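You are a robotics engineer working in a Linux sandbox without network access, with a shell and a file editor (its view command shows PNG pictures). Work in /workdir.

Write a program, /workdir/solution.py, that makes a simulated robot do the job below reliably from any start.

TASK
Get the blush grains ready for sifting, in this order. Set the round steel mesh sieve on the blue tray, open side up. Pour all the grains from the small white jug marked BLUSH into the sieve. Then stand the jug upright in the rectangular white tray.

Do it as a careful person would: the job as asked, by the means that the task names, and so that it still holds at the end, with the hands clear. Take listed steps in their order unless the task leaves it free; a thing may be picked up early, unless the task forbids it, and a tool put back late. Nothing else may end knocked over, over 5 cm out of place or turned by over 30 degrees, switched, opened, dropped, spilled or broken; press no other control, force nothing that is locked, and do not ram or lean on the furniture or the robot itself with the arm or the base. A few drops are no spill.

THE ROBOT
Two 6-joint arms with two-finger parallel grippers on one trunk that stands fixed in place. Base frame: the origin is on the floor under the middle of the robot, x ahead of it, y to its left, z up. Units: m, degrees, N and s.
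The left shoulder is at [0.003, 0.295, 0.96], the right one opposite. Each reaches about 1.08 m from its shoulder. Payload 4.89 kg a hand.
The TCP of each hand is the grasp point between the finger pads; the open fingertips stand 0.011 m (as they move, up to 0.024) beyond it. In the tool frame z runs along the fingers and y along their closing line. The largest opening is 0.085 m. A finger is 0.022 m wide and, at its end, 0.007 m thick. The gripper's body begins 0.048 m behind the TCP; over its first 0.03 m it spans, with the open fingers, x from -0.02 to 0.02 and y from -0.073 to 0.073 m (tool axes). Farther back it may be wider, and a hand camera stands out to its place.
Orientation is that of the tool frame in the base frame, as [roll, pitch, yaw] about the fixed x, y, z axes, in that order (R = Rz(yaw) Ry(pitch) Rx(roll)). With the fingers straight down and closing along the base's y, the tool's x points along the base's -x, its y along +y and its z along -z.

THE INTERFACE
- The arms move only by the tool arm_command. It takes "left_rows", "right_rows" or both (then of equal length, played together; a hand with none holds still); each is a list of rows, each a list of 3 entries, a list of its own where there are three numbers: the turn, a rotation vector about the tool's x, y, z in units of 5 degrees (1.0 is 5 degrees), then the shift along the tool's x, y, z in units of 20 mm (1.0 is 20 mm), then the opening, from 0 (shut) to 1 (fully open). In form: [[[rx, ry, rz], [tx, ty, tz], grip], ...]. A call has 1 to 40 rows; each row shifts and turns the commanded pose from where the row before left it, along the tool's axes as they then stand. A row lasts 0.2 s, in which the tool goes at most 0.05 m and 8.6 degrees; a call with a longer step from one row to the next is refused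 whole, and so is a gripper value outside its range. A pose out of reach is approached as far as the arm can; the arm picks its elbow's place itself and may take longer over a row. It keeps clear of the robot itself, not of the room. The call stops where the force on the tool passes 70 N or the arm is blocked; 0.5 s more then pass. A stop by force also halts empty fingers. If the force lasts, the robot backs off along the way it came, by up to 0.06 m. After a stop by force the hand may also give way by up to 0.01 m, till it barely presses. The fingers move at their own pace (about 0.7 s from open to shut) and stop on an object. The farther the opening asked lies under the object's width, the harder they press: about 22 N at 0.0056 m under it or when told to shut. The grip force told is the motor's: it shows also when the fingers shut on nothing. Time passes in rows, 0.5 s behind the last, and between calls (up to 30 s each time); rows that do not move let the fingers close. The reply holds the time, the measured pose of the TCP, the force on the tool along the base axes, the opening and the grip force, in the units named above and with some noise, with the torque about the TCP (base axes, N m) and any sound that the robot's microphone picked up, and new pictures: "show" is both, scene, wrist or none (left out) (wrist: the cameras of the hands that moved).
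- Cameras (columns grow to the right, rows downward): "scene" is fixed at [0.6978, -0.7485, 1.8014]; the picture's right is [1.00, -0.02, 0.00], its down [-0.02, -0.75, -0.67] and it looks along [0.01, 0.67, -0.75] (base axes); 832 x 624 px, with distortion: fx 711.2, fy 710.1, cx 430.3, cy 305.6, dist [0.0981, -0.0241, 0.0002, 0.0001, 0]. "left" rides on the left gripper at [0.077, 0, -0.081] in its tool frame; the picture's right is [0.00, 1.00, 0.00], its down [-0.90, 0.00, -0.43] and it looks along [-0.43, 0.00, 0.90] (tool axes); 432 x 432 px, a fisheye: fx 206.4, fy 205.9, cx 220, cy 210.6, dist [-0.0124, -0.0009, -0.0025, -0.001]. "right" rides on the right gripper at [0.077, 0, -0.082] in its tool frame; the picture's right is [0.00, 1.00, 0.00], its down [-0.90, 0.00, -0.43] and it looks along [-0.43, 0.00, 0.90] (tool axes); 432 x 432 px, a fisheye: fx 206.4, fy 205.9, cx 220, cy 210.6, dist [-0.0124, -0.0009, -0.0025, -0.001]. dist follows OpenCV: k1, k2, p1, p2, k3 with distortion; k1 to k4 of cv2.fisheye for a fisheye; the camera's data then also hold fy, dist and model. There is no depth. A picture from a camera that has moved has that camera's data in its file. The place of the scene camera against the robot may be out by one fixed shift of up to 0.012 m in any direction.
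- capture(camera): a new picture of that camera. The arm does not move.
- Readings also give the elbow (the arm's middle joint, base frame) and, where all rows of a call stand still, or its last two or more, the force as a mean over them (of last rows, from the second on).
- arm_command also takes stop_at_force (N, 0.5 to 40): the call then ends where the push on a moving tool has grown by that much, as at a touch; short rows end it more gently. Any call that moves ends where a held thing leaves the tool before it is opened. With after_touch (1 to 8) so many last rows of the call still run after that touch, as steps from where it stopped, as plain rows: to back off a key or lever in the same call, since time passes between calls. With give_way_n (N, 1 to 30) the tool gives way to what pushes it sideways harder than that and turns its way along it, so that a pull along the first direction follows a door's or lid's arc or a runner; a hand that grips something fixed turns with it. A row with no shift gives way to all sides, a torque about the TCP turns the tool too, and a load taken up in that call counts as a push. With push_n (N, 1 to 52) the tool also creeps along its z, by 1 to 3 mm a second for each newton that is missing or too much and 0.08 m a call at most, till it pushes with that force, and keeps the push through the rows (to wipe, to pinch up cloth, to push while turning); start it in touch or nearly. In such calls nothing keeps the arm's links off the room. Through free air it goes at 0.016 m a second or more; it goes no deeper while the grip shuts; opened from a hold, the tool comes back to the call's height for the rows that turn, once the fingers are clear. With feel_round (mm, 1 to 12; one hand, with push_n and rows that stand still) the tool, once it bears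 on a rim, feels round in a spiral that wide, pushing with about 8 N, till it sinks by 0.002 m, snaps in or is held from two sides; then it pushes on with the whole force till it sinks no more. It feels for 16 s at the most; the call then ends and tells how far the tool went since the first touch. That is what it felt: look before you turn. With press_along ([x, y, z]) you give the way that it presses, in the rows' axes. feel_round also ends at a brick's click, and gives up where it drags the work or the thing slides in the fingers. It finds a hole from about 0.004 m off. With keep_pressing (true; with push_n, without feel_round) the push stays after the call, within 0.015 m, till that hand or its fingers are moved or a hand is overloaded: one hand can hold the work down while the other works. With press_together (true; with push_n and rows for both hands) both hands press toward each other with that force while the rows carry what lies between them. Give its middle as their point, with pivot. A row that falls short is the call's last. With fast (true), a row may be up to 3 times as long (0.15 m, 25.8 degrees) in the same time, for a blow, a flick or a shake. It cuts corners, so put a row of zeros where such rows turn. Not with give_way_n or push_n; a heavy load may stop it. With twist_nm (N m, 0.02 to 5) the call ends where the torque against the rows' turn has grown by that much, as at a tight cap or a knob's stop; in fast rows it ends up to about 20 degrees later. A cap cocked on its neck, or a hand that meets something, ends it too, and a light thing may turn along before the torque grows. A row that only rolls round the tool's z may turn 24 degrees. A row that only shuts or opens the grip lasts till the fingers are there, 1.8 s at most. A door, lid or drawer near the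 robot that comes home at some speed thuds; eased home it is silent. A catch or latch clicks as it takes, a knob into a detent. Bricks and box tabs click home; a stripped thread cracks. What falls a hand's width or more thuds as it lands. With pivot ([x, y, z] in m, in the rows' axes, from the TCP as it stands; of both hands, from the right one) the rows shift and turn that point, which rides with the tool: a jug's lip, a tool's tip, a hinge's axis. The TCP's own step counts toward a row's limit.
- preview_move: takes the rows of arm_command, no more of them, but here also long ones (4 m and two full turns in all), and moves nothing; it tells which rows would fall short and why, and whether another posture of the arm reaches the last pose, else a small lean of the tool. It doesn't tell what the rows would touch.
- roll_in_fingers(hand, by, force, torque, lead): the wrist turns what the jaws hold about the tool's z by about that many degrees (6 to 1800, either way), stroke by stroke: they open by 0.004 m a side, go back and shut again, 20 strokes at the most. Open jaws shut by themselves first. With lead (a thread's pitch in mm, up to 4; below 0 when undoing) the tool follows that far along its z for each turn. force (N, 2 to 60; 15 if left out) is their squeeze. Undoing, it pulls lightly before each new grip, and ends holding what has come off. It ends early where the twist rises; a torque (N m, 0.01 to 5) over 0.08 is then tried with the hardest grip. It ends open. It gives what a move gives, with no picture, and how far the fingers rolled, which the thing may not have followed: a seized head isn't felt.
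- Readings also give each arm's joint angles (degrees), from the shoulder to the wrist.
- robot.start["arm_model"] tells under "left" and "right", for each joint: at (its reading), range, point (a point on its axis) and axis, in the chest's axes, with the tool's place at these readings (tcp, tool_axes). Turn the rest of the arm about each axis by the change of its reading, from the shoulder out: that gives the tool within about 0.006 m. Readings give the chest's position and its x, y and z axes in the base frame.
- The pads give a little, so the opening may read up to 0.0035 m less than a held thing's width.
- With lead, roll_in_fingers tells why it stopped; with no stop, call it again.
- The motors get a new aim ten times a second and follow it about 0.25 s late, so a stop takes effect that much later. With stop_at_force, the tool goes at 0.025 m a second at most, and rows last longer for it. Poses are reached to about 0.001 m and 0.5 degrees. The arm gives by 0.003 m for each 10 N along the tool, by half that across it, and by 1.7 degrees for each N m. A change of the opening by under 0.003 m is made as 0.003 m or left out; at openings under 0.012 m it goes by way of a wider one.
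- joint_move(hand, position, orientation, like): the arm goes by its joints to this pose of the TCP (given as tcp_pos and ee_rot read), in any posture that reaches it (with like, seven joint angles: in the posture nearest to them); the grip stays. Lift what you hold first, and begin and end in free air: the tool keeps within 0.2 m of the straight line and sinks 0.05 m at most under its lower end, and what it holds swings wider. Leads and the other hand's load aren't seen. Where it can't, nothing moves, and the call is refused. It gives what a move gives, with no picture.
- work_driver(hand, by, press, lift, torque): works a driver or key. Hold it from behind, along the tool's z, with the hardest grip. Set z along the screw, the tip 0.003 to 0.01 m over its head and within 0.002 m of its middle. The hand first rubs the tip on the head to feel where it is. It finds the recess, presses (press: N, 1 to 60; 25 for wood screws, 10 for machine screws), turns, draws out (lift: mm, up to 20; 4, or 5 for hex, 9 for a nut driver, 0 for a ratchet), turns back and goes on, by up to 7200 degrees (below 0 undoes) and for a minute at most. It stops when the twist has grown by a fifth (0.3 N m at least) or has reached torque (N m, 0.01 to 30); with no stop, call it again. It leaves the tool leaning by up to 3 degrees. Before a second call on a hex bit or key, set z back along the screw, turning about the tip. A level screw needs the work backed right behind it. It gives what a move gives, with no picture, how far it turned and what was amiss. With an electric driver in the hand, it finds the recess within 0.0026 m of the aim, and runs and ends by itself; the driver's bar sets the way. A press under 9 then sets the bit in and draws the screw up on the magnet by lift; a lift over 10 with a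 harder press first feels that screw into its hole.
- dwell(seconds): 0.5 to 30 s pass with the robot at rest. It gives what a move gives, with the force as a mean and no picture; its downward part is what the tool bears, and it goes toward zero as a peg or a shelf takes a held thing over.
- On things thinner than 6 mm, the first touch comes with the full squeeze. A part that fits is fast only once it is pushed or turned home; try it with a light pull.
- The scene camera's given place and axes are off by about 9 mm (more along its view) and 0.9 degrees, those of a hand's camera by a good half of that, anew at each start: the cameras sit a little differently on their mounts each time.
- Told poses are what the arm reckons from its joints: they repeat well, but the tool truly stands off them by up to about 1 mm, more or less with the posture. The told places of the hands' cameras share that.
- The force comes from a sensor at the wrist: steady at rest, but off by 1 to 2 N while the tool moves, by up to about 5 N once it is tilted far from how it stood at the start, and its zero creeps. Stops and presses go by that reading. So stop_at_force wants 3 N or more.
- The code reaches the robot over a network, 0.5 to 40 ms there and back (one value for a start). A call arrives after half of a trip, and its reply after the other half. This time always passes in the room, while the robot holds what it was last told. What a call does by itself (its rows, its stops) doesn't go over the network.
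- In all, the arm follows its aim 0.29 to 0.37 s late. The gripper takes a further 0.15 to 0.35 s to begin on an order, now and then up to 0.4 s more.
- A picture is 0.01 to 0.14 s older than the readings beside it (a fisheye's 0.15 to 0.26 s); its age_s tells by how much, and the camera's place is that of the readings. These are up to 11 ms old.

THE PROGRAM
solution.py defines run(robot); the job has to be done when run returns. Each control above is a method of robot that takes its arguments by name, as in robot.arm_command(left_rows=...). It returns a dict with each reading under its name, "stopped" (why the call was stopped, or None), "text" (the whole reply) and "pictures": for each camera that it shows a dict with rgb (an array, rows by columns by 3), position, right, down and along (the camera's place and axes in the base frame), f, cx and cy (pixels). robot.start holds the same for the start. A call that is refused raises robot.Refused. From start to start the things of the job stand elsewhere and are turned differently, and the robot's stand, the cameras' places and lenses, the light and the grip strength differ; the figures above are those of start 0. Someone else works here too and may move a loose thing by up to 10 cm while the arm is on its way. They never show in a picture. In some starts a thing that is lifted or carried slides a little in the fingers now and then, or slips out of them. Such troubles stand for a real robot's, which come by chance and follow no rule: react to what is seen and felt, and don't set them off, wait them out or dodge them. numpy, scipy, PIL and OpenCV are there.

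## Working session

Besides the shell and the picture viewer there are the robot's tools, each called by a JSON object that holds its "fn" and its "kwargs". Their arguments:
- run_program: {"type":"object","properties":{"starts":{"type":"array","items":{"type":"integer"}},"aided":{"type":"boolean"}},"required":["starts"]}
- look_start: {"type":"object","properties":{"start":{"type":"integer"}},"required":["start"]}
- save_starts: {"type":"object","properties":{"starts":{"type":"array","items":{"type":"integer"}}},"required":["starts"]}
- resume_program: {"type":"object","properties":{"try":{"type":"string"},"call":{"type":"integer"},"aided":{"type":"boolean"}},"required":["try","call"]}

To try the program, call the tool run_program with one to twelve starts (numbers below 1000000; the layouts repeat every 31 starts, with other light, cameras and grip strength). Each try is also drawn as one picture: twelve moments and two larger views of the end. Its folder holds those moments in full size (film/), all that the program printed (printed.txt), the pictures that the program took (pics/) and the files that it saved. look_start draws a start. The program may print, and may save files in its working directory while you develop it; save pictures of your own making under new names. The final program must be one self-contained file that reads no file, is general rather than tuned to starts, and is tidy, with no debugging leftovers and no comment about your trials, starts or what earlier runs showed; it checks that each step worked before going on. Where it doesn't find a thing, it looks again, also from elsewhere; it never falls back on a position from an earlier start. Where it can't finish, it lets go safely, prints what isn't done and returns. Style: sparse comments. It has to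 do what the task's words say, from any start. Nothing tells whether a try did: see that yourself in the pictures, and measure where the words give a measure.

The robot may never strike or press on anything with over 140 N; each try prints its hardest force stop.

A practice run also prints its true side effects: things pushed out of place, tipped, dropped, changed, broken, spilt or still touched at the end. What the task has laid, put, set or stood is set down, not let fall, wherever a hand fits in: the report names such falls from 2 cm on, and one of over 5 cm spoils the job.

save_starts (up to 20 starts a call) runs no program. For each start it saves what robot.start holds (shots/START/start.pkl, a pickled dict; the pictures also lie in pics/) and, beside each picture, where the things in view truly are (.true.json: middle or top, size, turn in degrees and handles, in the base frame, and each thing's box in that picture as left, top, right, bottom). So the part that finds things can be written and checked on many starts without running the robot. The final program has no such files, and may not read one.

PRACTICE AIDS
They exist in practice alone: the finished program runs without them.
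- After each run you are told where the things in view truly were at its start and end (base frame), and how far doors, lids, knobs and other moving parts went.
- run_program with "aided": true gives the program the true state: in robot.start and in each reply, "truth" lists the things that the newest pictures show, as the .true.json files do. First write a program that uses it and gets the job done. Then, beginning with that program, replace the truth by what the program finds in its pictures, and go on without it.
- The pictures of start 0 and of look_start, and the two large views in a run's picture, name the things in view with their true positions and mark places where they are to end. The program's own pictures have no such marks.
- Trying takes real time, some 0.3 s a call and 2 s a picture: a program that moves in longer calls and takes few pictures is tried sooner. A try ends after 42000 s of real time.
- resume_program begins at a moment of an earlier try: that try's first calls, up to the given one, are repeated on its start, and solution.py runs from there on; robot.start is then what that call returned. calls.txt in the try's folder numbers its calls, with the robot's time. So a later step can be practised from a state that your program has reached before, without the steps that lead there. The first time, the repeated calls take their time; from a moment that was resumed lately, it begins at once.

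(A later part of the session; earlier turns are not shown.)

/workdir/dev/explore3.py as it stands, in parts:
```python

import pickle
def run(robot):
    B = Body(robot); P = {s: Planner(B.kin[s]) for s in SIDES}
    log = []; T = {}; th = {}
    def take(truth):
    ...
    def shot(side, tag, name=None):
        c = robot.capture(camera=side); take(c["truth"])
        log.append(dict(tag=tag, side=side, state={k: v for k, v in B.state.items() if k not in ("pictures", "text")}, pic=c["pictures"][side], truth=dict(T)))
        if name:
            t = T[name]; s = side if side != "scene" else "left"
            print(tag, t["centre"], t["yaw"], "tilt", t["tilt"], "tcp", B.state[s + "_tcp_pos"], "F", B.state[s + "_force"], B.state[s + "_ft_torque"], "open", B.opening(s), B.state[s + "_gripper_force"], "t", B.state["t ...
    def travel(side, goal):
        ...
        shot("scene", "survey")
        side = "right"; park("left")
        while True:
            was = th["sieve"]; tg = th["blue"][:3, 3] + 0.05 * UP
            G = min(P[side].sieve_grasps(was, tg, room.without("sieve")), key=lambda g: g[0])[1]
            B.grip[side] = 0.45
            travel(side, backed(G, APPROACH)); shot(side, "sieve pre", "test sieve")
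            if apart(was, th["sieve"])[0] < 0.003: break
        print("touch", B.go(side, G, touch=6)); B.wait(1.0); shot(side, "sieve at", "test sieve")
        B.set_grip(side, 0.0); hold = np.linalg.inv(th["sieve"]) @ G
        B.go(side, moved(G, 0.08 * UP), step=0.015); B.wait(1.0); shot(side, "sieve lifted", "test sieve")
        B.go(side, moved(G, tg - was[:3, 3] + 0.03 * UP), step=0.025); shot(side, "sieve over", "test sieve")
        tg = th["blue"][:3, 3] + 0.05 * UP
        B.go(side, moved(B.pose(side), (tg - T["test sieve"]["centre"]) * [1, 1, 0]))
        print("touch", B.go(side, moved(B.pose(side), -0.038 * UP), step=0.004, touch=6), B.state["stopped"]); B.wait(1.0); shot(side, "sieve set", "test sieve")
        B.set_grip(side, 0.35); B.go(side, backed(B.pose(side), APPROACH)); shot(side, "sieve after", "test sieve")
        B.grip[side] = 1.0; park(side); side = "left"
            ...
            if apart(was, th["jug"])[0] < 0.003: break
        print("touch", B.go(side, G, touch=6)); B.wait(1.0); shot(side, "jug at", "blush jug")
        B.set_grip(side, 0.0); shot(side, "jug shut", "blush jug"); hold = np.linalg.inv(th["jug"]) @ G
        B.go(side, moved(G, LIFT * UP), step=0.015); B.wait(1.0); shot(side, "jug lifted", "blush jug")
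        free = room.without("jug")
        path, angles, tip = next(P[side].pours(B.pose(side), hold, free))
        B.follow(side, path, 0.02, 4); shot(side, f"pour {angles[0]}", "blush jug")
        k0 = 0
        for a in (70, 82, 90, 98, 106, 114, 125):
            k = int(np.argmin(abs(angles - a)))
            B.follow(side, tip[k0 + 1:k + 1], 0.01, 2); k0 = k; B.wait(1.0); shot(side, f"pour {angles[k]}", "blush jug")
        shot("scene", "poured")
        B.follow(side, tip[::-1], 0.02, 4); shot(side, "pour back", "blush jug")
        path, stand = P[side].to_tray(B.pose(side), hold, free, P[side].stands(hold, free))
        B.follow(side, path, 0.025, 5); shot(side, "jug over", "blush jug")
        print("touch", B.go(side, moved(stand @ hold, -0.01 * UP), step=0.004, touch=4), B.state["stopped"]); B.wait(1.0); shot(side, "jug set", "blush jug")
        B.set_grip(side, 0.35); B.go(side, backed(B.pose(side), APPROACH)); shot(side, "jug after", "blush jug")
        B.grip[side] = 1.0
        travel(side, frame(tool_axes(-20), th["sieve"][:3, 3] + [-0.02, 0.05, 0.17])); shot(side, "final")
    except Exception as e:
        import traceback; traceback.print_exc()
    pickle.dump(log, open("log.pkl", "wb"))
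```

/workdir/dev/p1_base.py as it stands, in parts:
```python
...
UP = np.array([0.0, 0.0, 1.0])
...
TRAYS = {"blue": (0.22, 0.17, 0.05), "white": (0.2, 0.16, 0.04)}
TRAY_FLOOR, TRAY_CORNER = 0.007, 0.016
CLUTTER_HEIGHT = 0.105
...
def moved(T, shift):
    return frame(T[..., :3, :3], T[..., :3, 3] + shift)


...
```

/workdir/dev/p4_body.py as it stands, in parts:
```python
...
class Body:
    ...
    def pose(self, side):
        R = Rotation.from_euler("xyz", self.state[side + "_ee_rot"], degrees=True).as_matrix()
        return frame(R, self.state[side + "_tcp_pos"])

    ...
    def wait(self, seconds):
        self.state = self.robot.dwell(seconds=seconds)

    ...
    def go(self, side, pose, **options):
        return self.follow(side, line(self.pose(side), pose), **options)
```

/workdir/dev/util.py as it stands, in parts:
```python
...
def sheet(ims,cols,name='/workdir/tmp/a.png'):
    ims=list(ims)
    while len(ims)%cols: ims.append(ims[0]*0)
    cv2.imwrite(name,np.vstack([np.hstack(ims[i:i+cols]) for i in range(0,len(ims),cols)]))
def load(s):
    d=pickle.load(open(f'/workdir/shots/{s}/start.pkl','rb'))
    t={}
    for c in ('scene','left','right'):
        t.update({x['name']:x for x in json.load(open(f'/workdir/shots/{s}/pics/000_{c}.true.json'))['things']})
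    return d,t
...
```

{"fn": "run_program", "kwargs": {"starts": [0,1,4], "aided": true}}

```text
start 0: the program ran to its end; ended at 28 s after 16 calls; force stops 0; side effects: none; picture: runs/006_start0/film.png
truly, at the start (base frame, m): test sieve middle [0.753, -0.254, 0.905], turned 154.0 degrees; catch tray middle [0.795, 0.034, 0.905], turned 128.0 degrees; blush jug middle [0.613, 0.241, 0.92], turned -20.0 degrees; tray middle [1.069, 0.236, 0.9], turned 67.0 degrees
truly, at the end (base frame, m): test sieve middle [0.752, -0.148, 0.935], turned 131.0 degrees; catch tray middle [0.796, 0.036, 0.905], turned 128.0 degrees; blush jug middle [0.613, 0.241, 0.92], turned -20.0 degrees; tray middle [1.069, 0.236, 0.9], turned 67.0 degrees; bench brush middle [0.749, -0.45, 0.919], turned -175.0 degrees; powder scoop middle [1.043, -0.27, 0.897], turned 180.0 degrees; weighing dish middle [0.62, 0.71, 0.89], turned 180.0 degrees
truly, parts that move: stirrer plate stir dial turns from 0 (shut) to 180 (open) degrees: 0 at the start, 0 to 0 on the way, 0 at the end
sieve pre [0.753, -0.254, 0.905] 154.0 tilt 0 tcp [0.6563, -0.2768, 0.9889] F [-0.2, -0.9, 1.0] [0.13, -0.03, 0.01] open 0.038 0.0 t 13.7
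touch False
sieve at [0.753, -0.254, 0.905] 154.0 tilt 0 tcp [0.6565, -0.2777, 0.9188] F [-0.4, -0.8, 0.3] [0.11, -0.06, 0.0] open 0.038 0.0 t 18.7
sieve lifted [0.751, -0.264, 0.985] 148.0 tilt 1 tcp [0.6557, -0.2774, 1.0001] F [-0.7, -0.1, -3.9] [-0.03, 0.23, -0.01] open 0.0028 17.8 t 25.2
Traceback (most recent call last):
  File "solution.py", line 487, in run
    B.go(side, moved(G, tg - was[:3, 3] + 0.03 * UP), step=0.025); shot(side, "sieve over", "test sieve")
    ~~~~^^^^^^^^^^^^^^^^^^^^^^^^^^^^^^^^^^^^^^^^^^^^^^^^^^^^^^^^^
  File "solution.py", line 446, in go
    return self.follow(side, line(self.pose(side), pose), **options)
           ~~~~~~~~~~~^^^^^^^^^^^^^^^^^^^^^^^^^^^^^^^^^^^^^^^^^^^^^^
  File "solution.py", line 439, in follow
    raise Trouble(f"the {side} arm stopped: {stopped}")
<run_path>.Trouble: the right arm stopped: stopped in row 9 (right hand): the held thing left the tool; the commanded pose is now the measured one

start 1: the program ran to its end; ended at 123 s after 72 calls; force stops 0; side effects: none; picture: runs/006_start1/film.png
truly, at the start (base frame, m): test sieve middle [0.782, -0.341, 0.905], turned 42.0 degrees; catch tray middle [0.736, -0.039, 0.905], turned 0.0 degrees; blush jug middle [0.582, 0.268, 0.92], turned 70.0 degrees; tray middle [1.062, 0.203, 0.9], turned 2.0 degrees
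truly, at the end (base frame, m): test sieve middle [0.736, -0.039, 0.955], turned 50.0 degrees; catch tray middle [0.736, -0.039, 0.905], turned 0.0 degrees; blush jug middle [1.063, 0.201, 0.924], turned -17.0 degrees; tray middle [1.062, 0.203, 0.9], turned 2.0 degrees; bench brush middle [0.75, -0.55, 0.919], turned -175.0 degrees; stirrer plate stir dial middle [0.823, 0.405, 0.93], turned to 0.0 degrees (shut 0.0, open 180.0)
truly, parts that move: stirrer plate stir dial turns from 0 (shut) to 180 (open) degrees: 0 at the start, 0 to 0 on the way, 0 at the end; stirrer plate heat dial turns from 270 (shut) to 0 (open) degrees: 270 at the start, 270 to 270 on the way, 270 at the end
] 50.0 tilt 0 tcp [0.6426, -0.0616, 1.0385] F [0.0, 0.5, 0.2] [-0.04, 0.0, 0.01] open 0.03 0.0 t 37.8
jug pre [0.582, 0.268, 0.92] 70.0 tilt 0 tcp [0.5524, 0.1859, 0.9957] F [-0.9, -0.1, -1.1] [0.16, -0.09, -0.06] open 0.0384 0.1 t 47.7
touch False
jug at [0.582, 0.268, 0.92] 70.0 tilt 0 tcp [0.5673, 0.2279, 0.9415] F [-1.1, -0.7, -0.8] [0.17, -0.11, -0.07] open 0.0384 0.0 t 52.7
jug shut [0.582, 0.268, 0.92] 70.0 tilt 0 tcp [0.5673, 0.2279, 0.9415] F [-1.2, -0.9, -0.6] [0.18, -0.12, -0.04] open 0.0115 30.6 t 54.4
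jug lifted [0.582, 0.269, 1.046] 70.0 tilt 1 tcp [0.5677, 0.2285, 1.0676] F [-0.8, -0.7, -2.4] [0.2, -0.1, -0.07] open 0.0115 30.7 t 58.7
pour 60.0 [0.783, -0.098, 1.064] 130.0 tilt 60 tcp [0.7865, -0.0985, 1.1139] F [0.1, 0.0, -0.6] [-0.01, -0.01, -0.01] open 0.0115 30.3 t 64.8
pour 68.0 [0.779, -0.093, 1.061] 131.0 tilt 68 tcp [0.7787, -0.0889, 1.1111] F [0.3, -1.0, -0.1] [0.17, 0.02, 0.0] open 0.0115 30.9 t 68.2
pour 80.0 [0.773, -0.088, 1.056] 134.0 tilt 80 tcp [0.7663, -0.0758, 1.104] F [0.6, -1.4, 0.0] [0.21, 0.06, 0.0] open 0.0115 30.2 t 72.2
pour 88.0 [0.769, -0.081, 1.051] 132.0 tilt 88 tcp [0.7575, -0.0643, 1.0969] F [0.4, -1.9, 0.6] [0.28, 0.07, 0.05] open 0.0115 31.0 t 75.6
pour 96.0 [0.764, -0.075, 1.054] -54.0 tilt 96 tcp [0.7489, -0.0538, 1.0968] F [0.1, -1.6, -0.1] [0.17, -0.01, 0.04] open 0.0115 30.9 t 79.1
pour 104.0 [0.758, -0.069, 1.057] -52.0 tilt 104 tcp [0.739, -0.0436, 1.096] F [-0.5, -2.1, -0.1] [0.18, -0.05, 0.15] open 0.0115 30.8 t 82.7
pour 112.0 [0.753, -0.061, 1.061] -51.0 tilt 112 tcp [0.7305, -0.032, 1.0949] F [-0.4, -1.7, 0.2] [0.13, -0.01, 0.11] open 0.0115 31.3 t 86.1
pour 125.0 [0.743, -0.049, 1.062] -51.0 tilt 125 tcp [0.7166, -0.0151, 1.087] F [-0.9, -2.1, -0.1] [0.04, -0.05, 0.21] open 0.0115 31.3 t 90.0
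pour back [0.781, -0.097, 1.062] 130.0 tilt 60 tcp [0.7856, -0.098, 1.1119] F [0.2, -0.5, -0.2] [0.06, 0.01, -0.02] open 0.0115 30.7 t 94.5
jug over [1.064, 0.202, 0.975] -17.0 tilt 0 tcp [1.022, 0.2165, 0.9982] F [0.2, -1.9, 0.4] [0.21, 0.12, 0.14] open 0.0115 30.4 t 106.8
touch True stopped in row 17 (left hand): the force on the tool changed by as much as was asked; the commanded pose now lies on the row's line, as far along as the tool got
jug set [1.063, 0.201, 0.924] -17.0 tilt 0 tcp [1.0215, 0.2155, 0.947] F [0.8, -1.6, 0.3] [0.15, 0.1, 0.08] open 0.0115 30.3 t 112.2
jug after [1.063, 0.201, 0.924] -17.0 tilt 0 tcp [0.9776, 0.2285, 1.0001] F [0.8, -1.6, 0.8] [0.18, 0.11, 0.07] open 0.0297 0.0 t 115.3

start 4: the program ran to its end; ended at 126 s after 75 calls; force stops 0; side effects: none; picture: runs/006_start4/film.png
truly, at the start (base frame, m): test sieve middle [0.889, -0.156, 0.905], turned -92.0 degrees; catch tray middle [0.6, 0.093, 0.905], turned -110.0 degrees; blush jug middle [0.614, 0.375, 0.92], turned 145.0 degrees; tray middle [0.954, 0.1, 0.9], turned -178.0 degrees
truly, at the end (base frame, m): test sieve middle [0.6, 0.093, 0.955], turned -90.0 degrees; catch tray middle [0.6, 0.093, 0.905], turned -110.0 degrees; blush jug middle [0.953, 0.1, 0.924], turned -25.0 degrees; tray middle [0.954, 0.1, 0.9], turned -178.0 degrees; beaker middle [0.64, 0.515, 0.925], turned -171.0 degrees; bench brush middle [0.75, -0.5, 0.919], turned -175.0 degrees; stirrer plate stir dial middle [0.823, 0.455, 0.93], turned to 0.0 degrees (shut 0.0, open 180.0)
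truly, parts that move: stirrer plate stir dial turns from 0 (shut) to 180 (open) degrees: 0 at the start, 0 to 0 on the way, 0 at the end; stirrer plate heat dial turns from 270 (shut) to 0 (open) degrees: 270 at the start, 270 to 270 on the way, 270 at the end
 0 tcp [0.5087, 0.0642, 1.0455] F [-0.3, -0.2, -0.6] [0.02, -0.04, 0.0] open 0.0299 0.1 t 42.4
jug pre [0.614, 0.375, 0.92] 145.0 tilt 0 tcp [0.6855, 0.3244, 0.9954] F [-0.9, -1.2, 1.1] [0.06, -0.21, -0.09] open 0.0385 0.1 t 51.5
touch False
jug at [0.614, 0.375, 0.92] 145.0 tilt 0 tcp [0.6481, 0.351, 0.9425] F [-0.9, -1.5, 1.4] [0.05, -0.22, -0.14] open 0.0385 0.0 t 56.4
jug shut [0.614, 0.375, 0.92] 145.0 tilt 0 tcp [0.6482, 0.3509, 0.9426] F [-1.1, -1.9, 1.9] [0.09, -0.21, -0.11] open 0.0117 42.1 t 58.0
jug lifted [0.615, 0.375, 1.044] 144.0 tilt 1 tcp [0.6481, 0.3508, 1.0664] F [-1.0, -1.5, -0.2] [0.09, -0.24, -0.14] open 0.0117 41.5 t 62.3
pour 10.0 [0.677, 0.107, 1.044] -170.0 tilt 10 tcp [0.7129, 0.1128, 1.0738] F [-0.9, -0.7, -0.8] [0.08, -0.17, 0.05] open 0.0117 42.5 t 66.2
pour 70.0 [0.669, 0.106, 1.063] -171.0 tilt 71 tcp [0.6616, 0.1039, 1.1096] F [-0.4, 0.3, -1.9] [0.01, -0.1, -0.08] open 0.0117 41.9 t 74.7
pour 82.0 [0.66, 0.104, 1.059] -172.0 tilt 82 tcp [0.6435, 0.1007, 1.1034] F [-0.5, 0.5, -2.0] [0.02, -0.14, -0.12] open 0.0117 41.9 t 78.4
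pour 90.0 [0.652, 0.102, 1.053] 47.0 tilt 90 tcp [0.6292, 0.0978, 1.0943] F [0.0, 0.7, -2.3] [0.01, -0.1, -0.14] open 0.0117 41.4 t 81.9
pour 98.0 [0.644, 0.101, 1.059] 11.0 tilt 98 tcp [0.6159, 0.0962, 1.0966] F [-0.3, 0.9, -2.7] [0.03, -0.22, -0.19] open 0.0117 41.7 t 85.2
pour 106.0 [0.635, 0.099, 1.063] 11.0 tilt 106 tcp [0.6021, 0.0934, 1.0961] F [-0.6, 0.7, -2.7] [0.07, -0.18, -0.19] open 0.0117 41.4 t 88.7
pour 114.0 [0.625, 0.098, 1.065] 11.0 tilt 114 tcp [0.5881, 0.0909, 1.0938] F [-0.4, 0.9, -3.1] [0.06, -0.29, -0.21] open 0.0117 41.7 t 92.2
pour 125.0 [0.611, 0.095, 1.067] 11.0 tilt 125 tcp [0.5693, 0.0875, 1.0872] F [-0.5, 1.0, -3.2] [0.11, -0.28, -0.24] open 0.0117 41.7 t 96.0
pour back [0.676, 0.106, 1.044] -170.0 tilt 10 tcp [0.7124, 0.112, 1.0735] F [-1.0, -0.8, -0.7] [0.11, -0.15, 0.03] open 0.0117 41.4 t 103.0
jug over [0.951, 0.1, 0.974] -25.0 tilt 4 tcp [0.9153, 0.117, 0.9994] F [-0.7, 0.5, -2.3] [-0.05, -0.13, -0.01] open 0.0117 41.7 t 110.6
touch True stopped in row 16 (left hand): the force on the tool changed by as much as was asked; the commanded pose now lies on the row's line, as far along as the tool got
jug set [0.952, 0.101, 0.927] -25.0 tilt 4 tcp [0.9159, 0.1178, 0.9523] F [-0.4, 0.7, -0.9] [-0.12, -0.23, -0.03] open 0.0117 41.5 t 115.9
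jug after [0.953, 0.1, 0.924] -25.0 tilt 0 tcp [0.875, 0.1372, 1.0051] F [-0.6, 0.3, -1.7] [-0.07, -0.19, -0.04] open 0.0296 0.0 t 118.8
```

```bash
cd /workdir && python3 -c "
import sys; sys.path.insert(0,'dev')
from util import *
L=pickle.load(open('runs/006_start1/log.pkl','rb'))
ims=[]
for e in L:
    if e['tag'] in ('survey','pour 68.0','jug at','sieve at'): continue
    im=cv2.resize(e['pic']['rgb'][:,:,::-1],(360,360),interpolation=cv2.INTER_AREA); cv2.putText(im,e['tag'],(5,20),0,0.6,(0,0,255),2); ims.append(im)
sheet(ims,6)
"; ls runs/006_start0/film
```

```text
00_0s.png
01_6s.png
02_6s.png
03_6s.png
04_6s.png
05_14s.png
06_14s.png
07_19s.png
08_19s.png
09_24s.png
10_24s.png
11_28s.png
```

View /workdir/tmp/a.png

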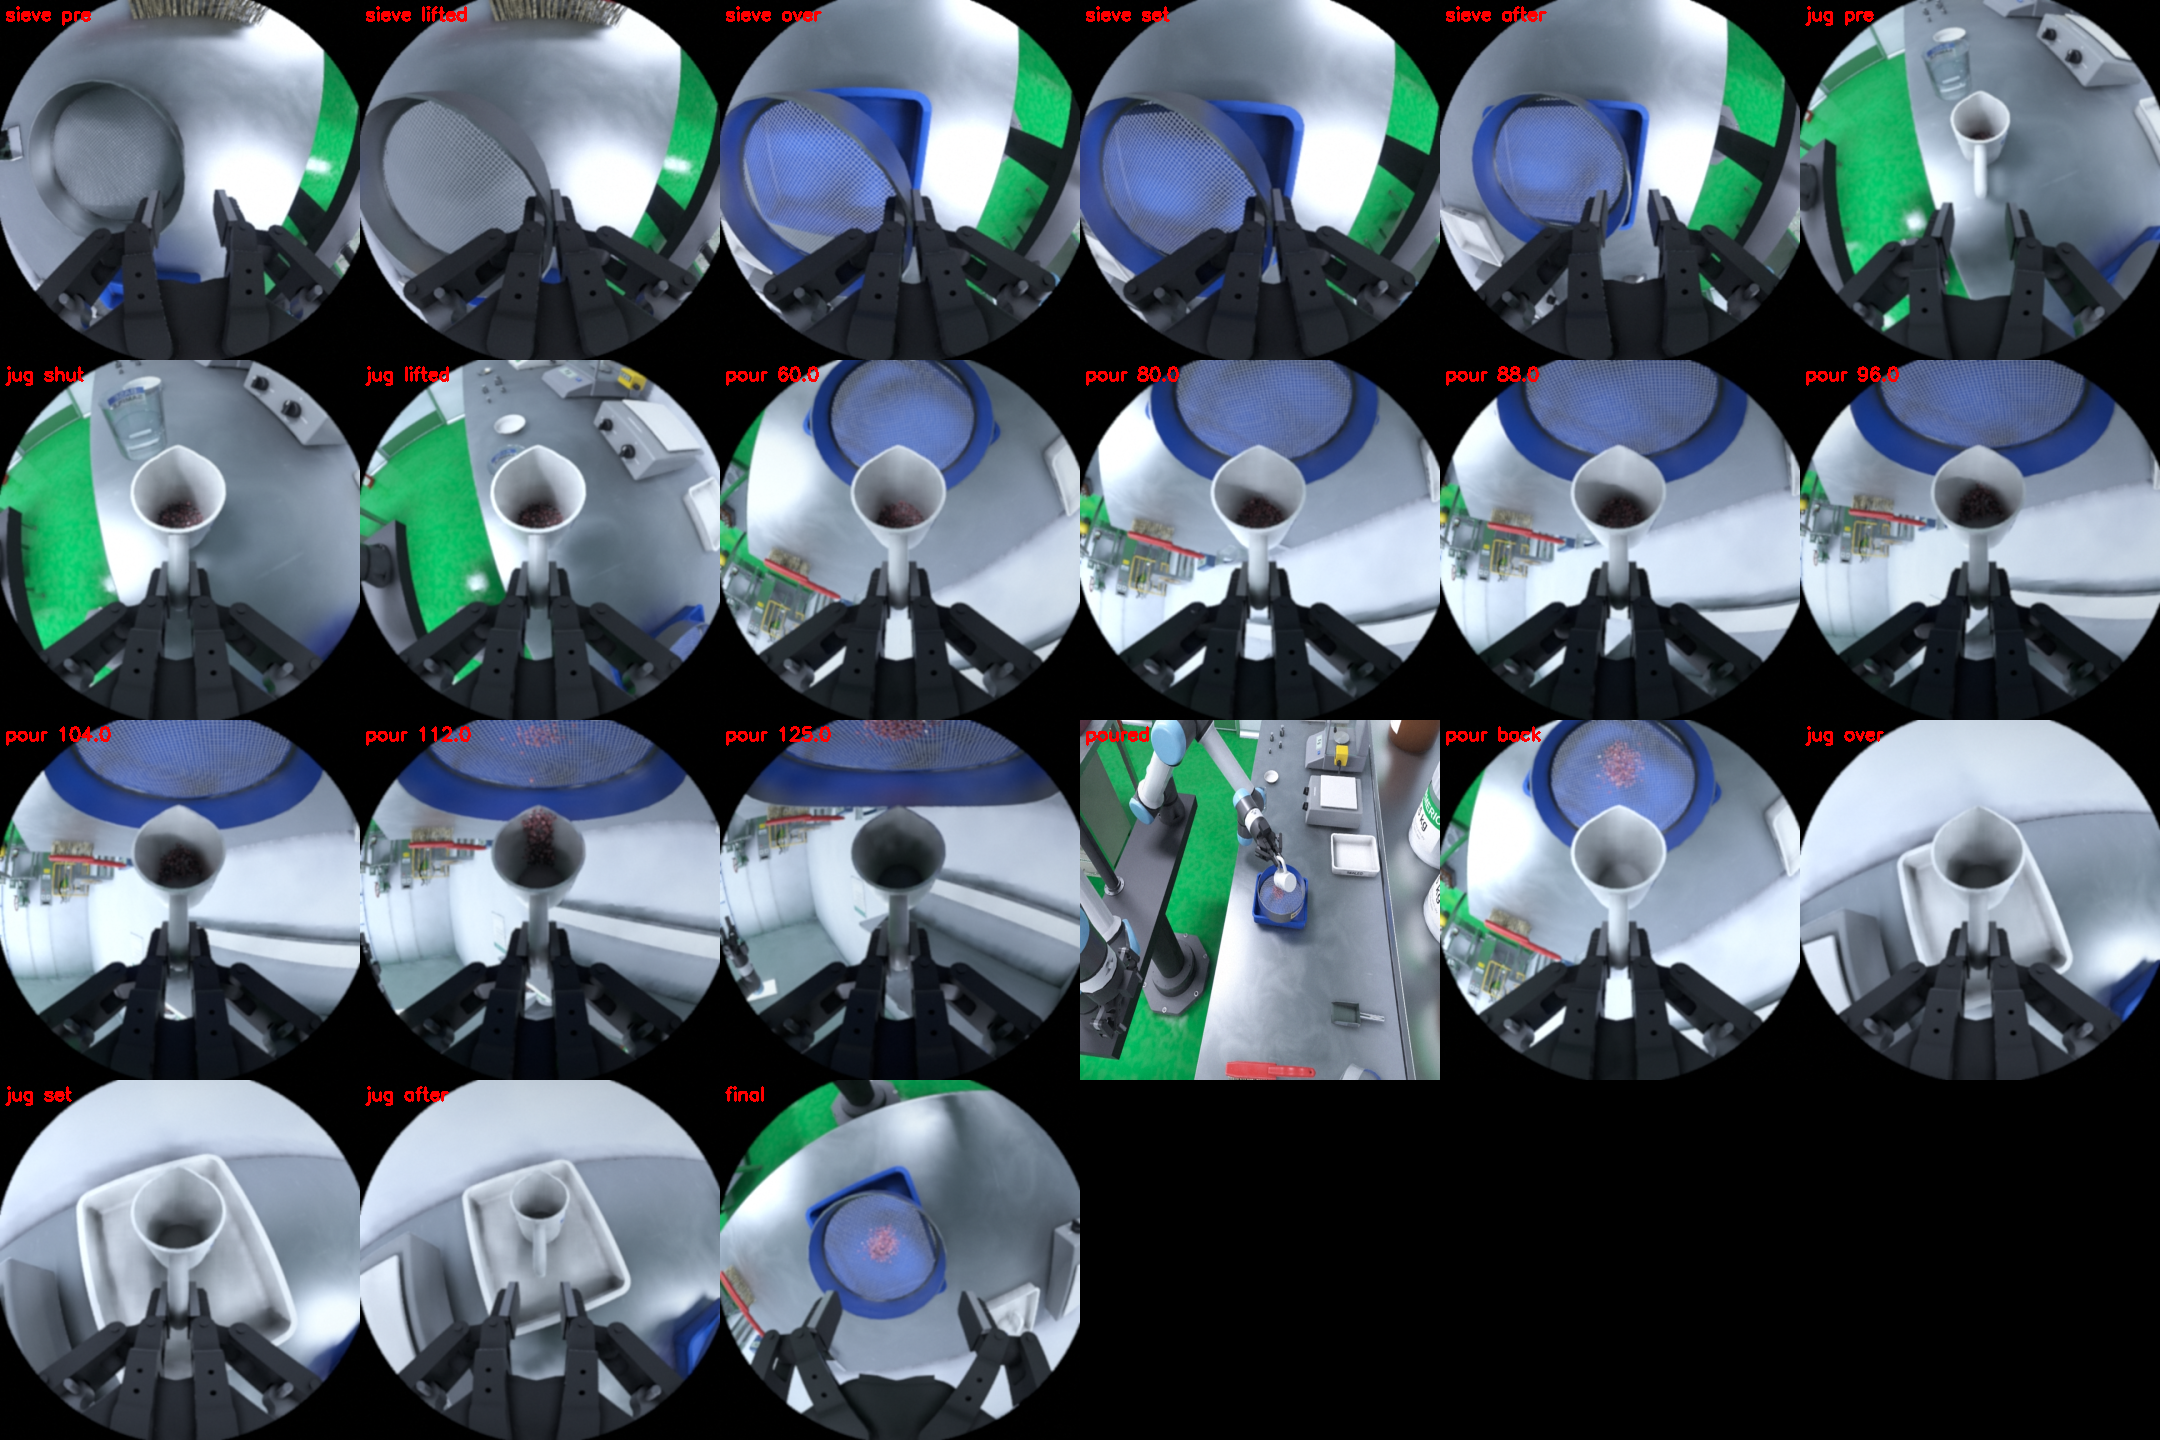

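View /workdir/runs/006_start0/film.png

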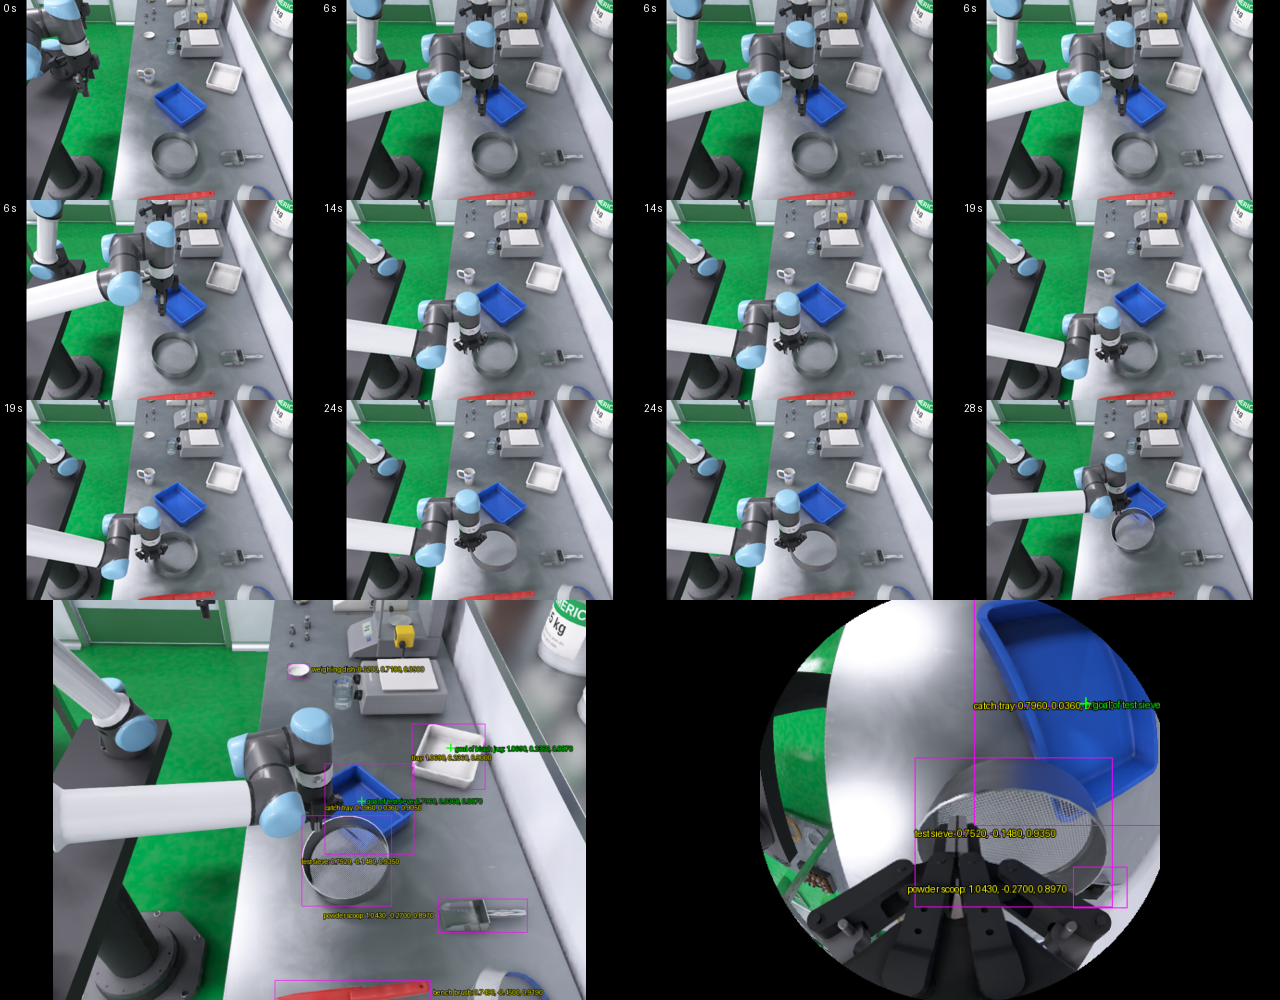

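```bash
cd /workdir && python3 - <<'EOF'
s=open('dev/explore3.py').read()
s=s.replace('import pickle\n','import pickle\n_f=open("trace.txt","w")\ndef note(*a): print(*a,file=_f,flush=True)\n')
s=s.replace('print(tag,','note(tag,').replace('print("touch"','note("touch"')
s=s.replace('(70, 82, 90, 98, 106, 114, 125)','(98, 114, 120, 125)')
s=s.replace('''        import traceback; traceback.print_exc()
''','''        print(repr(e)[:150], "after", log[-1]["tag"]); note(repr(e))
        B.wait(2.0); shot(side, "lost", "test sieve" if "sieve" in log[-1]["tag"] else "blush jug"); shot("scene", "lost")
        try:
            B.grip[side] = 1.0
            B.go(side, moved(B.pose(side), 0.08 * UP)); shot(side, "lost up")
        except Exception: pass
''')
open('dev/explore3.py','w').write(s)
EOF
sed -i 's/TRAY_FLOOR, TRAY_CORNER = 0.007/TRAY_FLOOR, TRAY_CORNER = 0.004/' dev/p1_base.py
cat dev/p1_base.py dev/p3_plan.py dev/p4_body.py dev/explore3.py > solution.py
```

```text
(no output)
```

{"fn": "run_program", "kwargs": {"starts": [0,3,7,8,9,10,11,13,14,15,16,17], "aided": true}}

```text
start 0: the program ran to its end; ended at 116 s after 63 calls; force stops 0; side effects: none; picture: runs/007_start0/film.png
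truly, at the start (base frame, m): test sieve middle [0.753, -0.254, 0.905], turned 154.0 degrees; catch tray middle [0.795, 0.034, 0.905], turned 128.0 degrees; blush jug middle [0.613, 0.241, 0.92], turned -20.0 degrees; tray middle [1.069, 0.236, 0.9], turned 67.0 degrees
truly, at the end (base frame, m): test sieve middle [0.795, 0.034, 0.955], turned 148.0 degrees; catch tray middle [0.795, 0.034, 0.905], turned 128.0 degrees; blush jug middle [1.069, 0.234, 0.924], turned -35.0 degrees; tray middle [1.069, 0.236, 0.9], turned 67.0 degrees; bench brush middle [0.749, -0.45, 0.919], turned -175.0 degrees
truly, parts that move: stirrer plate stir dial turns from 0 (shut) to 180 (open) degrees: 0 at the start, 0 to 0 on the way, 0 at the end; stirrer plate heat dial turns from 270 (shut) to 0 (open) degrees: 270 at the start, 270 to 270 on the way, 270 at the end

start 3: the program ran to its end; ended at 123 s after 63 calls; force stops 0; side effects: none; picture: runs/007_start3/film.png
truly, at the start (base frame, m): test sieve middle [0.743, -0.399, 0.905], turned -88.0 degrees; catch tray middle [0.605, -0.127, 0.905], turned -156.0 degrees; blush jug middle [0.83, 0.263, 0.92], turned 21.0 degrees; tray middle [1.024, -0.059, 0.9], turned 106.0 degrees
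truly, at the end (base frame, m): test sieve middle [0.605, -0.127, 0.955], turned -87.0 degrees; catch tray middle [0.605, -0.127, 0.905], turned -156.0 degrees; blush jug middle [1.015, -0.055, 0.924], turned -31.0 degrees; tray middle [1.024, -0.059, 0.9], turned 106.0 degrees; bench brush middle [0.749, -0.55, 0.919], turned -175.0 degrees
truly, parts that move: stirrer plate stir dial turns from 0 (shut) to 180 (open) degrees: 0 at the start, 0 to 0 on the way, 0 at the end; stirrer plate heat dial turns from 270 (shut) to 0 (open) degrees: 270 at the start, 270 to 270 on the way, 270 at the end

start 7: the program ran to its end; ended at 28 s after 18 calls; force stops 0; side effects: none; picture: runs/007_start7/film.png
truly, at the start (base frame, m): test sieve middle [0.731, -0.206, 0.905], turned -140.0 degrees; catch tray middle [0.65, 0.118, 0.905], turned -47.0 degrees; blush jug middle [0.662, 0.412, 0.92], turned -107.0 degrees; tray middle [1.071, 0.243, 0.9], turned -3.0 degrees
truly, at the end (base frame, m): test sieve middle [0.728, -0.219, 0.905], turned -147.0 degrees; catch tray middle [0.65, 0.118, 0.905], turned -47.0 degrees; blush jug middle [0.662, 0.412, 0.92], turned -107.0 degrees; tray middle [1.071, 0.243, 0.9], turned -3.0 degrees; bench brush middle [0.749, -0.45, 0.919], turned -175.0 degrees; beaker middle [0.64, 0.554, 0.925], turned -172.0 degrees; weighing dish middle [0.62, 0.71, 0.89], turned 180.0 degrees; powder scoop middle [1.043, -0.27, 0.897], turned 180.0 degrees
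truly, parts that move: stirrer plate stir dial turns from 0 (shut) to 180 (open) degrees: 0 at the start, 0 to 0 on the way, 0 at the end
Trouble('the right arm stopped: stopped in row 8 (right hand): the held thing left the tool; the commanded pose is now the measured one') after sieve at

start 8: the program ran to its end; ended at 26 s after 18 calls; force stops 0; side effects: none; picture: runs/007_start8/film.png
truly, at the start (base frame, m): test sieve middle [0.697, -0.248, 0.905], turned 116.0 degrees; catch tray middle [0.636, 0.014, 0.905], turned 179.0 degrees; blush jug middle [0.617, 0.397, 0.92], turned -161.0 degrees; tray middle [0.995, 0.304, 0.9], turned -146.0 degrees; bench brush middle [0.799, -0.45, 0.919], turned -175.0 degrees
truly, at the end (base frame, m): test sieve middle [0.689, -0.243, 0.905], turned 120.0 degrees; catch tray middle [0.636, 0.014, 0.905], turned 179.0 degrees; blush jug middle [0.617, 0.397, 0.92], turned -161.0 degrees; tray middle [0.995, 0.304, 0.9], turned -146.0 degrees; bench brush middle [0.799, -0.45, 0.919], turned -175.0 degrees; beaker middle [0.616, 0.52, 0.925], turned -172.0 degrees
truly, parts that move: stirrer plate stir dial turns from 0 (shut) to 180 (open) degrees: 0 at the start, 0 to 0 on the way, 0 at the end
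Trouble('the right arm stopped: stopped in row 7 (right hand): the held thing left the tool; the commanded pose is now the measured one') after sieve at

start 9: the program ran to its end; ended at 126 s after 65 calls; force stops 0; side effects: none; picture: runs/007_start9/film.png
truly, at the start (base frame, m): test sieve middle [0.727, -0.265, 0.905], turned 70.0 degrees; catch tray middle [0.698, 0.023, 0.905], turned 120.0 degrees; blush jug middle [0.619, 0.413, 0.92], turned -21.0 degrees; tray middle [1.055, 0.126, 0.9], turned 105.0 degrees
truly, at the end (base frame, m): test sieve middle [0.698, 0.023, 0.955], turned 69.0 degrees; catch tray middle [0.698, 0.023, 0.905], turned 120.0 degrees; blush jug middle [1.055, 0.128, 0.924], turned -21.0 degrees; tray middle [1.055, 0.126, 0.9], turned 105.0 degrees; bench brush middle [0.75, -0.45, 0.919], turned -175.0 degrees
truly, parts that move: stirrer plate stir dial turns from 0 (shut) to 180 (open) degrees: 0 at the start, 0 to 0 on the way, 0 at the end; stirrer plate heat dial turns from 270 (shut) to 0 (open) degrees: 270 at the start, 270 to 270 on the way, 270 at the end

start 10: the program ran to its end; ended at 60 s after 38 calls; force stops 0; side effects: blush jug tipped; picture: runs/007_start10/film.png
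truly, at the start (base frame, m): test sieve middle [0.665, -0.195, 0.905], turned 70.0 degrees; catch tray middle [0.673, 0.04, 0.905], turned -178.0 degrees; blush jug middle [0.667, 0.208, 0.92], turned -94.0 degrees; tray middle [0.915, 0.156, 0.9], turned 63.0 degrees
truly, at the end (base frame, m): test sieve middle [0.673, 0.039, 0.955], turned 65.0 degrees; catch tray middle [0.673, 0.04, 0.905], turned -178.0 degrees; blush jug middle [0.719, 0.315, 0.902], turned -55.0 degrees; tray middle [0.915, 0.156, 0.9], turned 63.0 degrees; beaker middle [0.601, 0.47, 0.925], turned -171.0 degrees; stirrer plate stir dial middle [0.873, 0.455, 0.93], turned to 0.0 degrees (shut 0.0, open 180.0); stirrer plate heat dial middle [0.873, 0.545, 0.93], turned to 270.0 degrees (shut 270.0, open 0.0)
truly, parts that move: stirrer plate stir dial turns from 0 (shut) to 180 (open) degrees: 0 at the start, 0 to 0 on the way, 0 at the end; stirrer plate heat dial turns from 270 (shut) to 0 (open) degrees: 270 at the start, 270 to 270 on the way, 270 at the end
Trouble('the left arm stopped: stopped in row 10 (left hand): the held thing left the tool; the commanded pose is now the measured one') after jug shut

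start 11: the program ran to its end; ended at 116 s after 63 calls; force stops 0; side effects: none; picture: runs/007_start11/film.png
truly, at the start (base frame, m): test sieve middle [0.689, -0.314, 0.905], turned -138.0 degrees; catch tray middle [0.649, 0.035, 0.905], turned 96.0 degrees; blush jug middle [0.714, 0.308, 0.92], turned -28.0 degrees; tray middle [1.08, 0.154, 0.9], turned -25.0 degrees
truly, at the end (base frame, m): test sieve middle [0.649, 0.035, 0.955], turned -137.0 degrees; catch tray middle [0.649, 0.035, 0.905], turned 96.0 degrees; blush jug middle [1.074, 0.156, 0.924], turned -19.0 degrees; tray middle [1.08, 0.154, 0.9], turned -25.0 degrees; beaker middle [0.596, 0.47, 0.925], turned -171.0 degrees
truly, parts that move: stirrer plate stir dial turns from 0 (shut) to 180 (open) degrees: 0 at the start, 0 to 0 on the way, 0 at the end; stirrer plate heat dial turns from 270 (shut) to 0 (open) degrees: 270 at the start, 270 to 270 on the way, 270 at the end

start 13: the program ran to its end; ended at 117 s after 65 calls; force stops 0; side effects: none; picture: runs/007_start13/film.png
truly, at the start (base frame, m): test sieve middle [0.69, -0.206, 0.905], turned 165.0 degrees; catch tray middle [0.597, 0.095, 0.905], turned 95.0 degrees; blush jug middle [0.627, 0.318, 0.92], turned -84.0 degrees; tray middle [0.891, 0.165, 0.9], turned 117.0 degrees; beaker middle [0.559, 0.52, 0.925], turned -171.0 degrees
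truly, at the end (base frame, m): test sieve middle [0.597, 0.095, 0.955], turned 169.0 degrees; catch tray middle [0.597, 0.095, 0.905], turned 95.0 degrees; blush jug middle [0.89, 0.165, 0.924], turned -22.0 degrees; tray middle [0.891, 0.165, 0.9], turned 117.0 degrees; beaker middle [0.559, 0.52, 0.925], turned -171.0 degrees; bench brush middle [0.75, -0.45, 0.919], turned -175.0 degrees
truly, parts that move: stirrer plate stir dial turns from 0 (shut) to 180 (open) degrees: 0 at the start, 0 to 0 on the way, 0 at the end; stirrer plate heat dial turns from 270 (shut) to 0 (open) degrees: 270 at the start, 270 to 270 on the way, 270 at the end

start 14: the program ran to its end; ended at 123 s after 64 calls; force stops 0; side effects: none; picture: runs/007_start14/film.png
truly, at the start (base frame, m): test sieve middle [0.779, -0.306, 0.905], turned 87.0 degrees; catch tray middle [0.655, -0.049, 0.905], turned -73.0 degrees; blush jug middle [0.667, 0.185, 0.92], turned -94.0 degrees; tray middle [0.969, 0.225, 0.9], turned -94.0 degrees
truly, at the end (base frame, m): test sieve middle [0.655, -0.049, 0.955], turned 84.0 degrees; catch tray middle [0.655, -0.049, 0.905], turned -73.0 degrees; blush jug middle [0.969, 0.225, 0.924], turned 28.0 degrees; tray middle [0.969, 0.225, 0.9], turned -94.0 degrees
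truly, parts that move: stirrer plate stir dial turns from 0 (shut) to 180 (open) degrees: 0 at the start, 0 to 0 on the way, 0 at the end; stirrer plate heat dial turns from 270 (shut) to 0 (open) degrees: 270 at the start, 270 to 270 on the way, 270 at the end

start 15: the program ran to its end; ended at 24 s after 18 calls; force stops 0; side effects: none; picture: runs/007_start15/film.png
truly, at the start (base frame, m): test sieve middle [0.664, -0.326, 0.905], turned 75.0 degrees; catch tray middle [0.78, -0.035, 0.905], turned -100.0 degrees; blush jug middle [0.67, 0.284, 0.92], turned 17.0 degrees; tray middle [1.042, 0.083, 0.9], turned -171.0 degrees; bench brush middle [0.75, -0.5, 0.919], turned -175.0 degrees
truly, at the end (base frame, m): test sieve middle [0.615, -0.266, 0.905], turned 70.0 degrees; catch tray middle [0.78, -0.035, 0.905], turned -100.0 degrees; blush jug middle [0.67, 0.284, 0.92], turned 17.0 degrees; tray middle [1.042, 0.083, 0.9], turned -171.0 degrees; bench brush middle [0.75, -0.5, 0.919], turned -175.0 degrees; weighing dish middle [0.62, 0.66, 0.89], turned -180.0 degrees
truly, parts that move: stirrer plate stir dial turns from 0 (shut) to 180 (open) degrees: 0 at the start, 0 to 0 on the way, 0 at the end; stirrer plate heat dial turns from 270 (shut) to 0 (open) degrees: 270 at the start, 270 to 270 on the way, 270 at the end
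Trouble('the right arm stopped: stopped in row 3 (right hand): the held thing left the tool; the commanded pose is now the measured one') after sieve at

start 16: the program ran to its end; ended at 26 s after 18 calls; force stops 0; side effects: none; picture: runs/007_start16/film.png
truly, at the start (base frame, m): test sieve middle [0.575, -0.303, 0.905], turned -2.0 degrees; catch tray middle [0.652, -0.056, 0.905], turned 30.0 degrees; blush jug middle [0.544, 0.13, 0.92], turned 0.0 degrees; tray middle [1.081, 0.199, 0.9], turned 5.0 degrees; beaker middle [0.753, 0.42, 0.925], turned -172.0 degrees
truly, at the end (base frame, m): test sieve middle [0.57, -0.304, 0.905], turned -2.0 degrees; catch tray middle [0.652, -0.056, 0.905], turned 30.0 degrees; blush jug middle [0.544, 0.13, 0.92], turned 0.0 degrees; tray middle [1.081, 0.199, 0.9], turned 5.0 degrees; bench brush middle [0.749, -0.55, 0.919], turned -175.0 degrees; weighing dish middle [0.62, 0.61, 0.89], turned 180.0 degrees
truly, parts that move: stirrer plate stir dial turns from 0 (shut) to 180 (open) degrees: 0 at the start, 0 to 0 on the way, 0 at the end; stirrer plate heat dial turns from 270 (shut) to 0 (open) degrees: 270 at the start, 270 to 270 on the way, 270 at the end
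Trouble('the right arm stopped: stopped in row 8 (right hand): the held thing left the tool; the commanded pose is now the measured one') after sieve at

start 17: the program ran to its end; ended at 65 s after 41 calls; force stops 0; side effects: blush jug tipped; blush jug was dropped, not set down; picture: runs/007_start17/film.png
truly, at the start (base frame, m): test sieve middle [0.699, -0.237, 0.905], turned 89.0 degrees; catch tray middle [0.601, -0.009, 0.905], turned 12.0 degrees; blush jug middle [0.584, 0.342, 0.92], turned 45.0 degrees; tray middle [1.017, 0.09, 0.9], turned -38.0 degrees
truly, at the end (base frame, m): test sieve middle [0.602, -0.009, 0.955], turned 91.0 degrees; catch tray middle [0.601, -0.009, 0.905], turned 12.0 degrees; blush jug middle [0.612, 0.19, 0.902], turned 133.0 degrees; tray middle [1.017, 0.09, 0.9], turned -38.0 degrees; beaker middle [0.64, 0.472, 0.925], turned -171.0 degrees; stirrer plate stir dial middle [0.823, 0.405, 0.93], turned to 0.0 degrees (shut 0.0, open 180.0); bench brush middle [0.75, -0.55, 0.919], turned -175.0 degrees; stirrer plate heat dial middle [0.823, 0.495, 0.93], turned to 270.0 degrees (shut 270.0, open 0.0)
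truly, parts that move: stirrer plate stir dial turns from 0 (shut) to 180 (open) degrees: 0 at the start, 0 to 0 on the way, 0 at the end; stirrer plate heat dial turns from 270 (shut) to 0 (open) degrees: 270 at the start, 270 to 270 on the way, 270 at the end
Trouble('the left arm stopped: stopped in row 7 (left hand): the held thing left the tool; the commanded pose is now the measured one') after jug lifted
```

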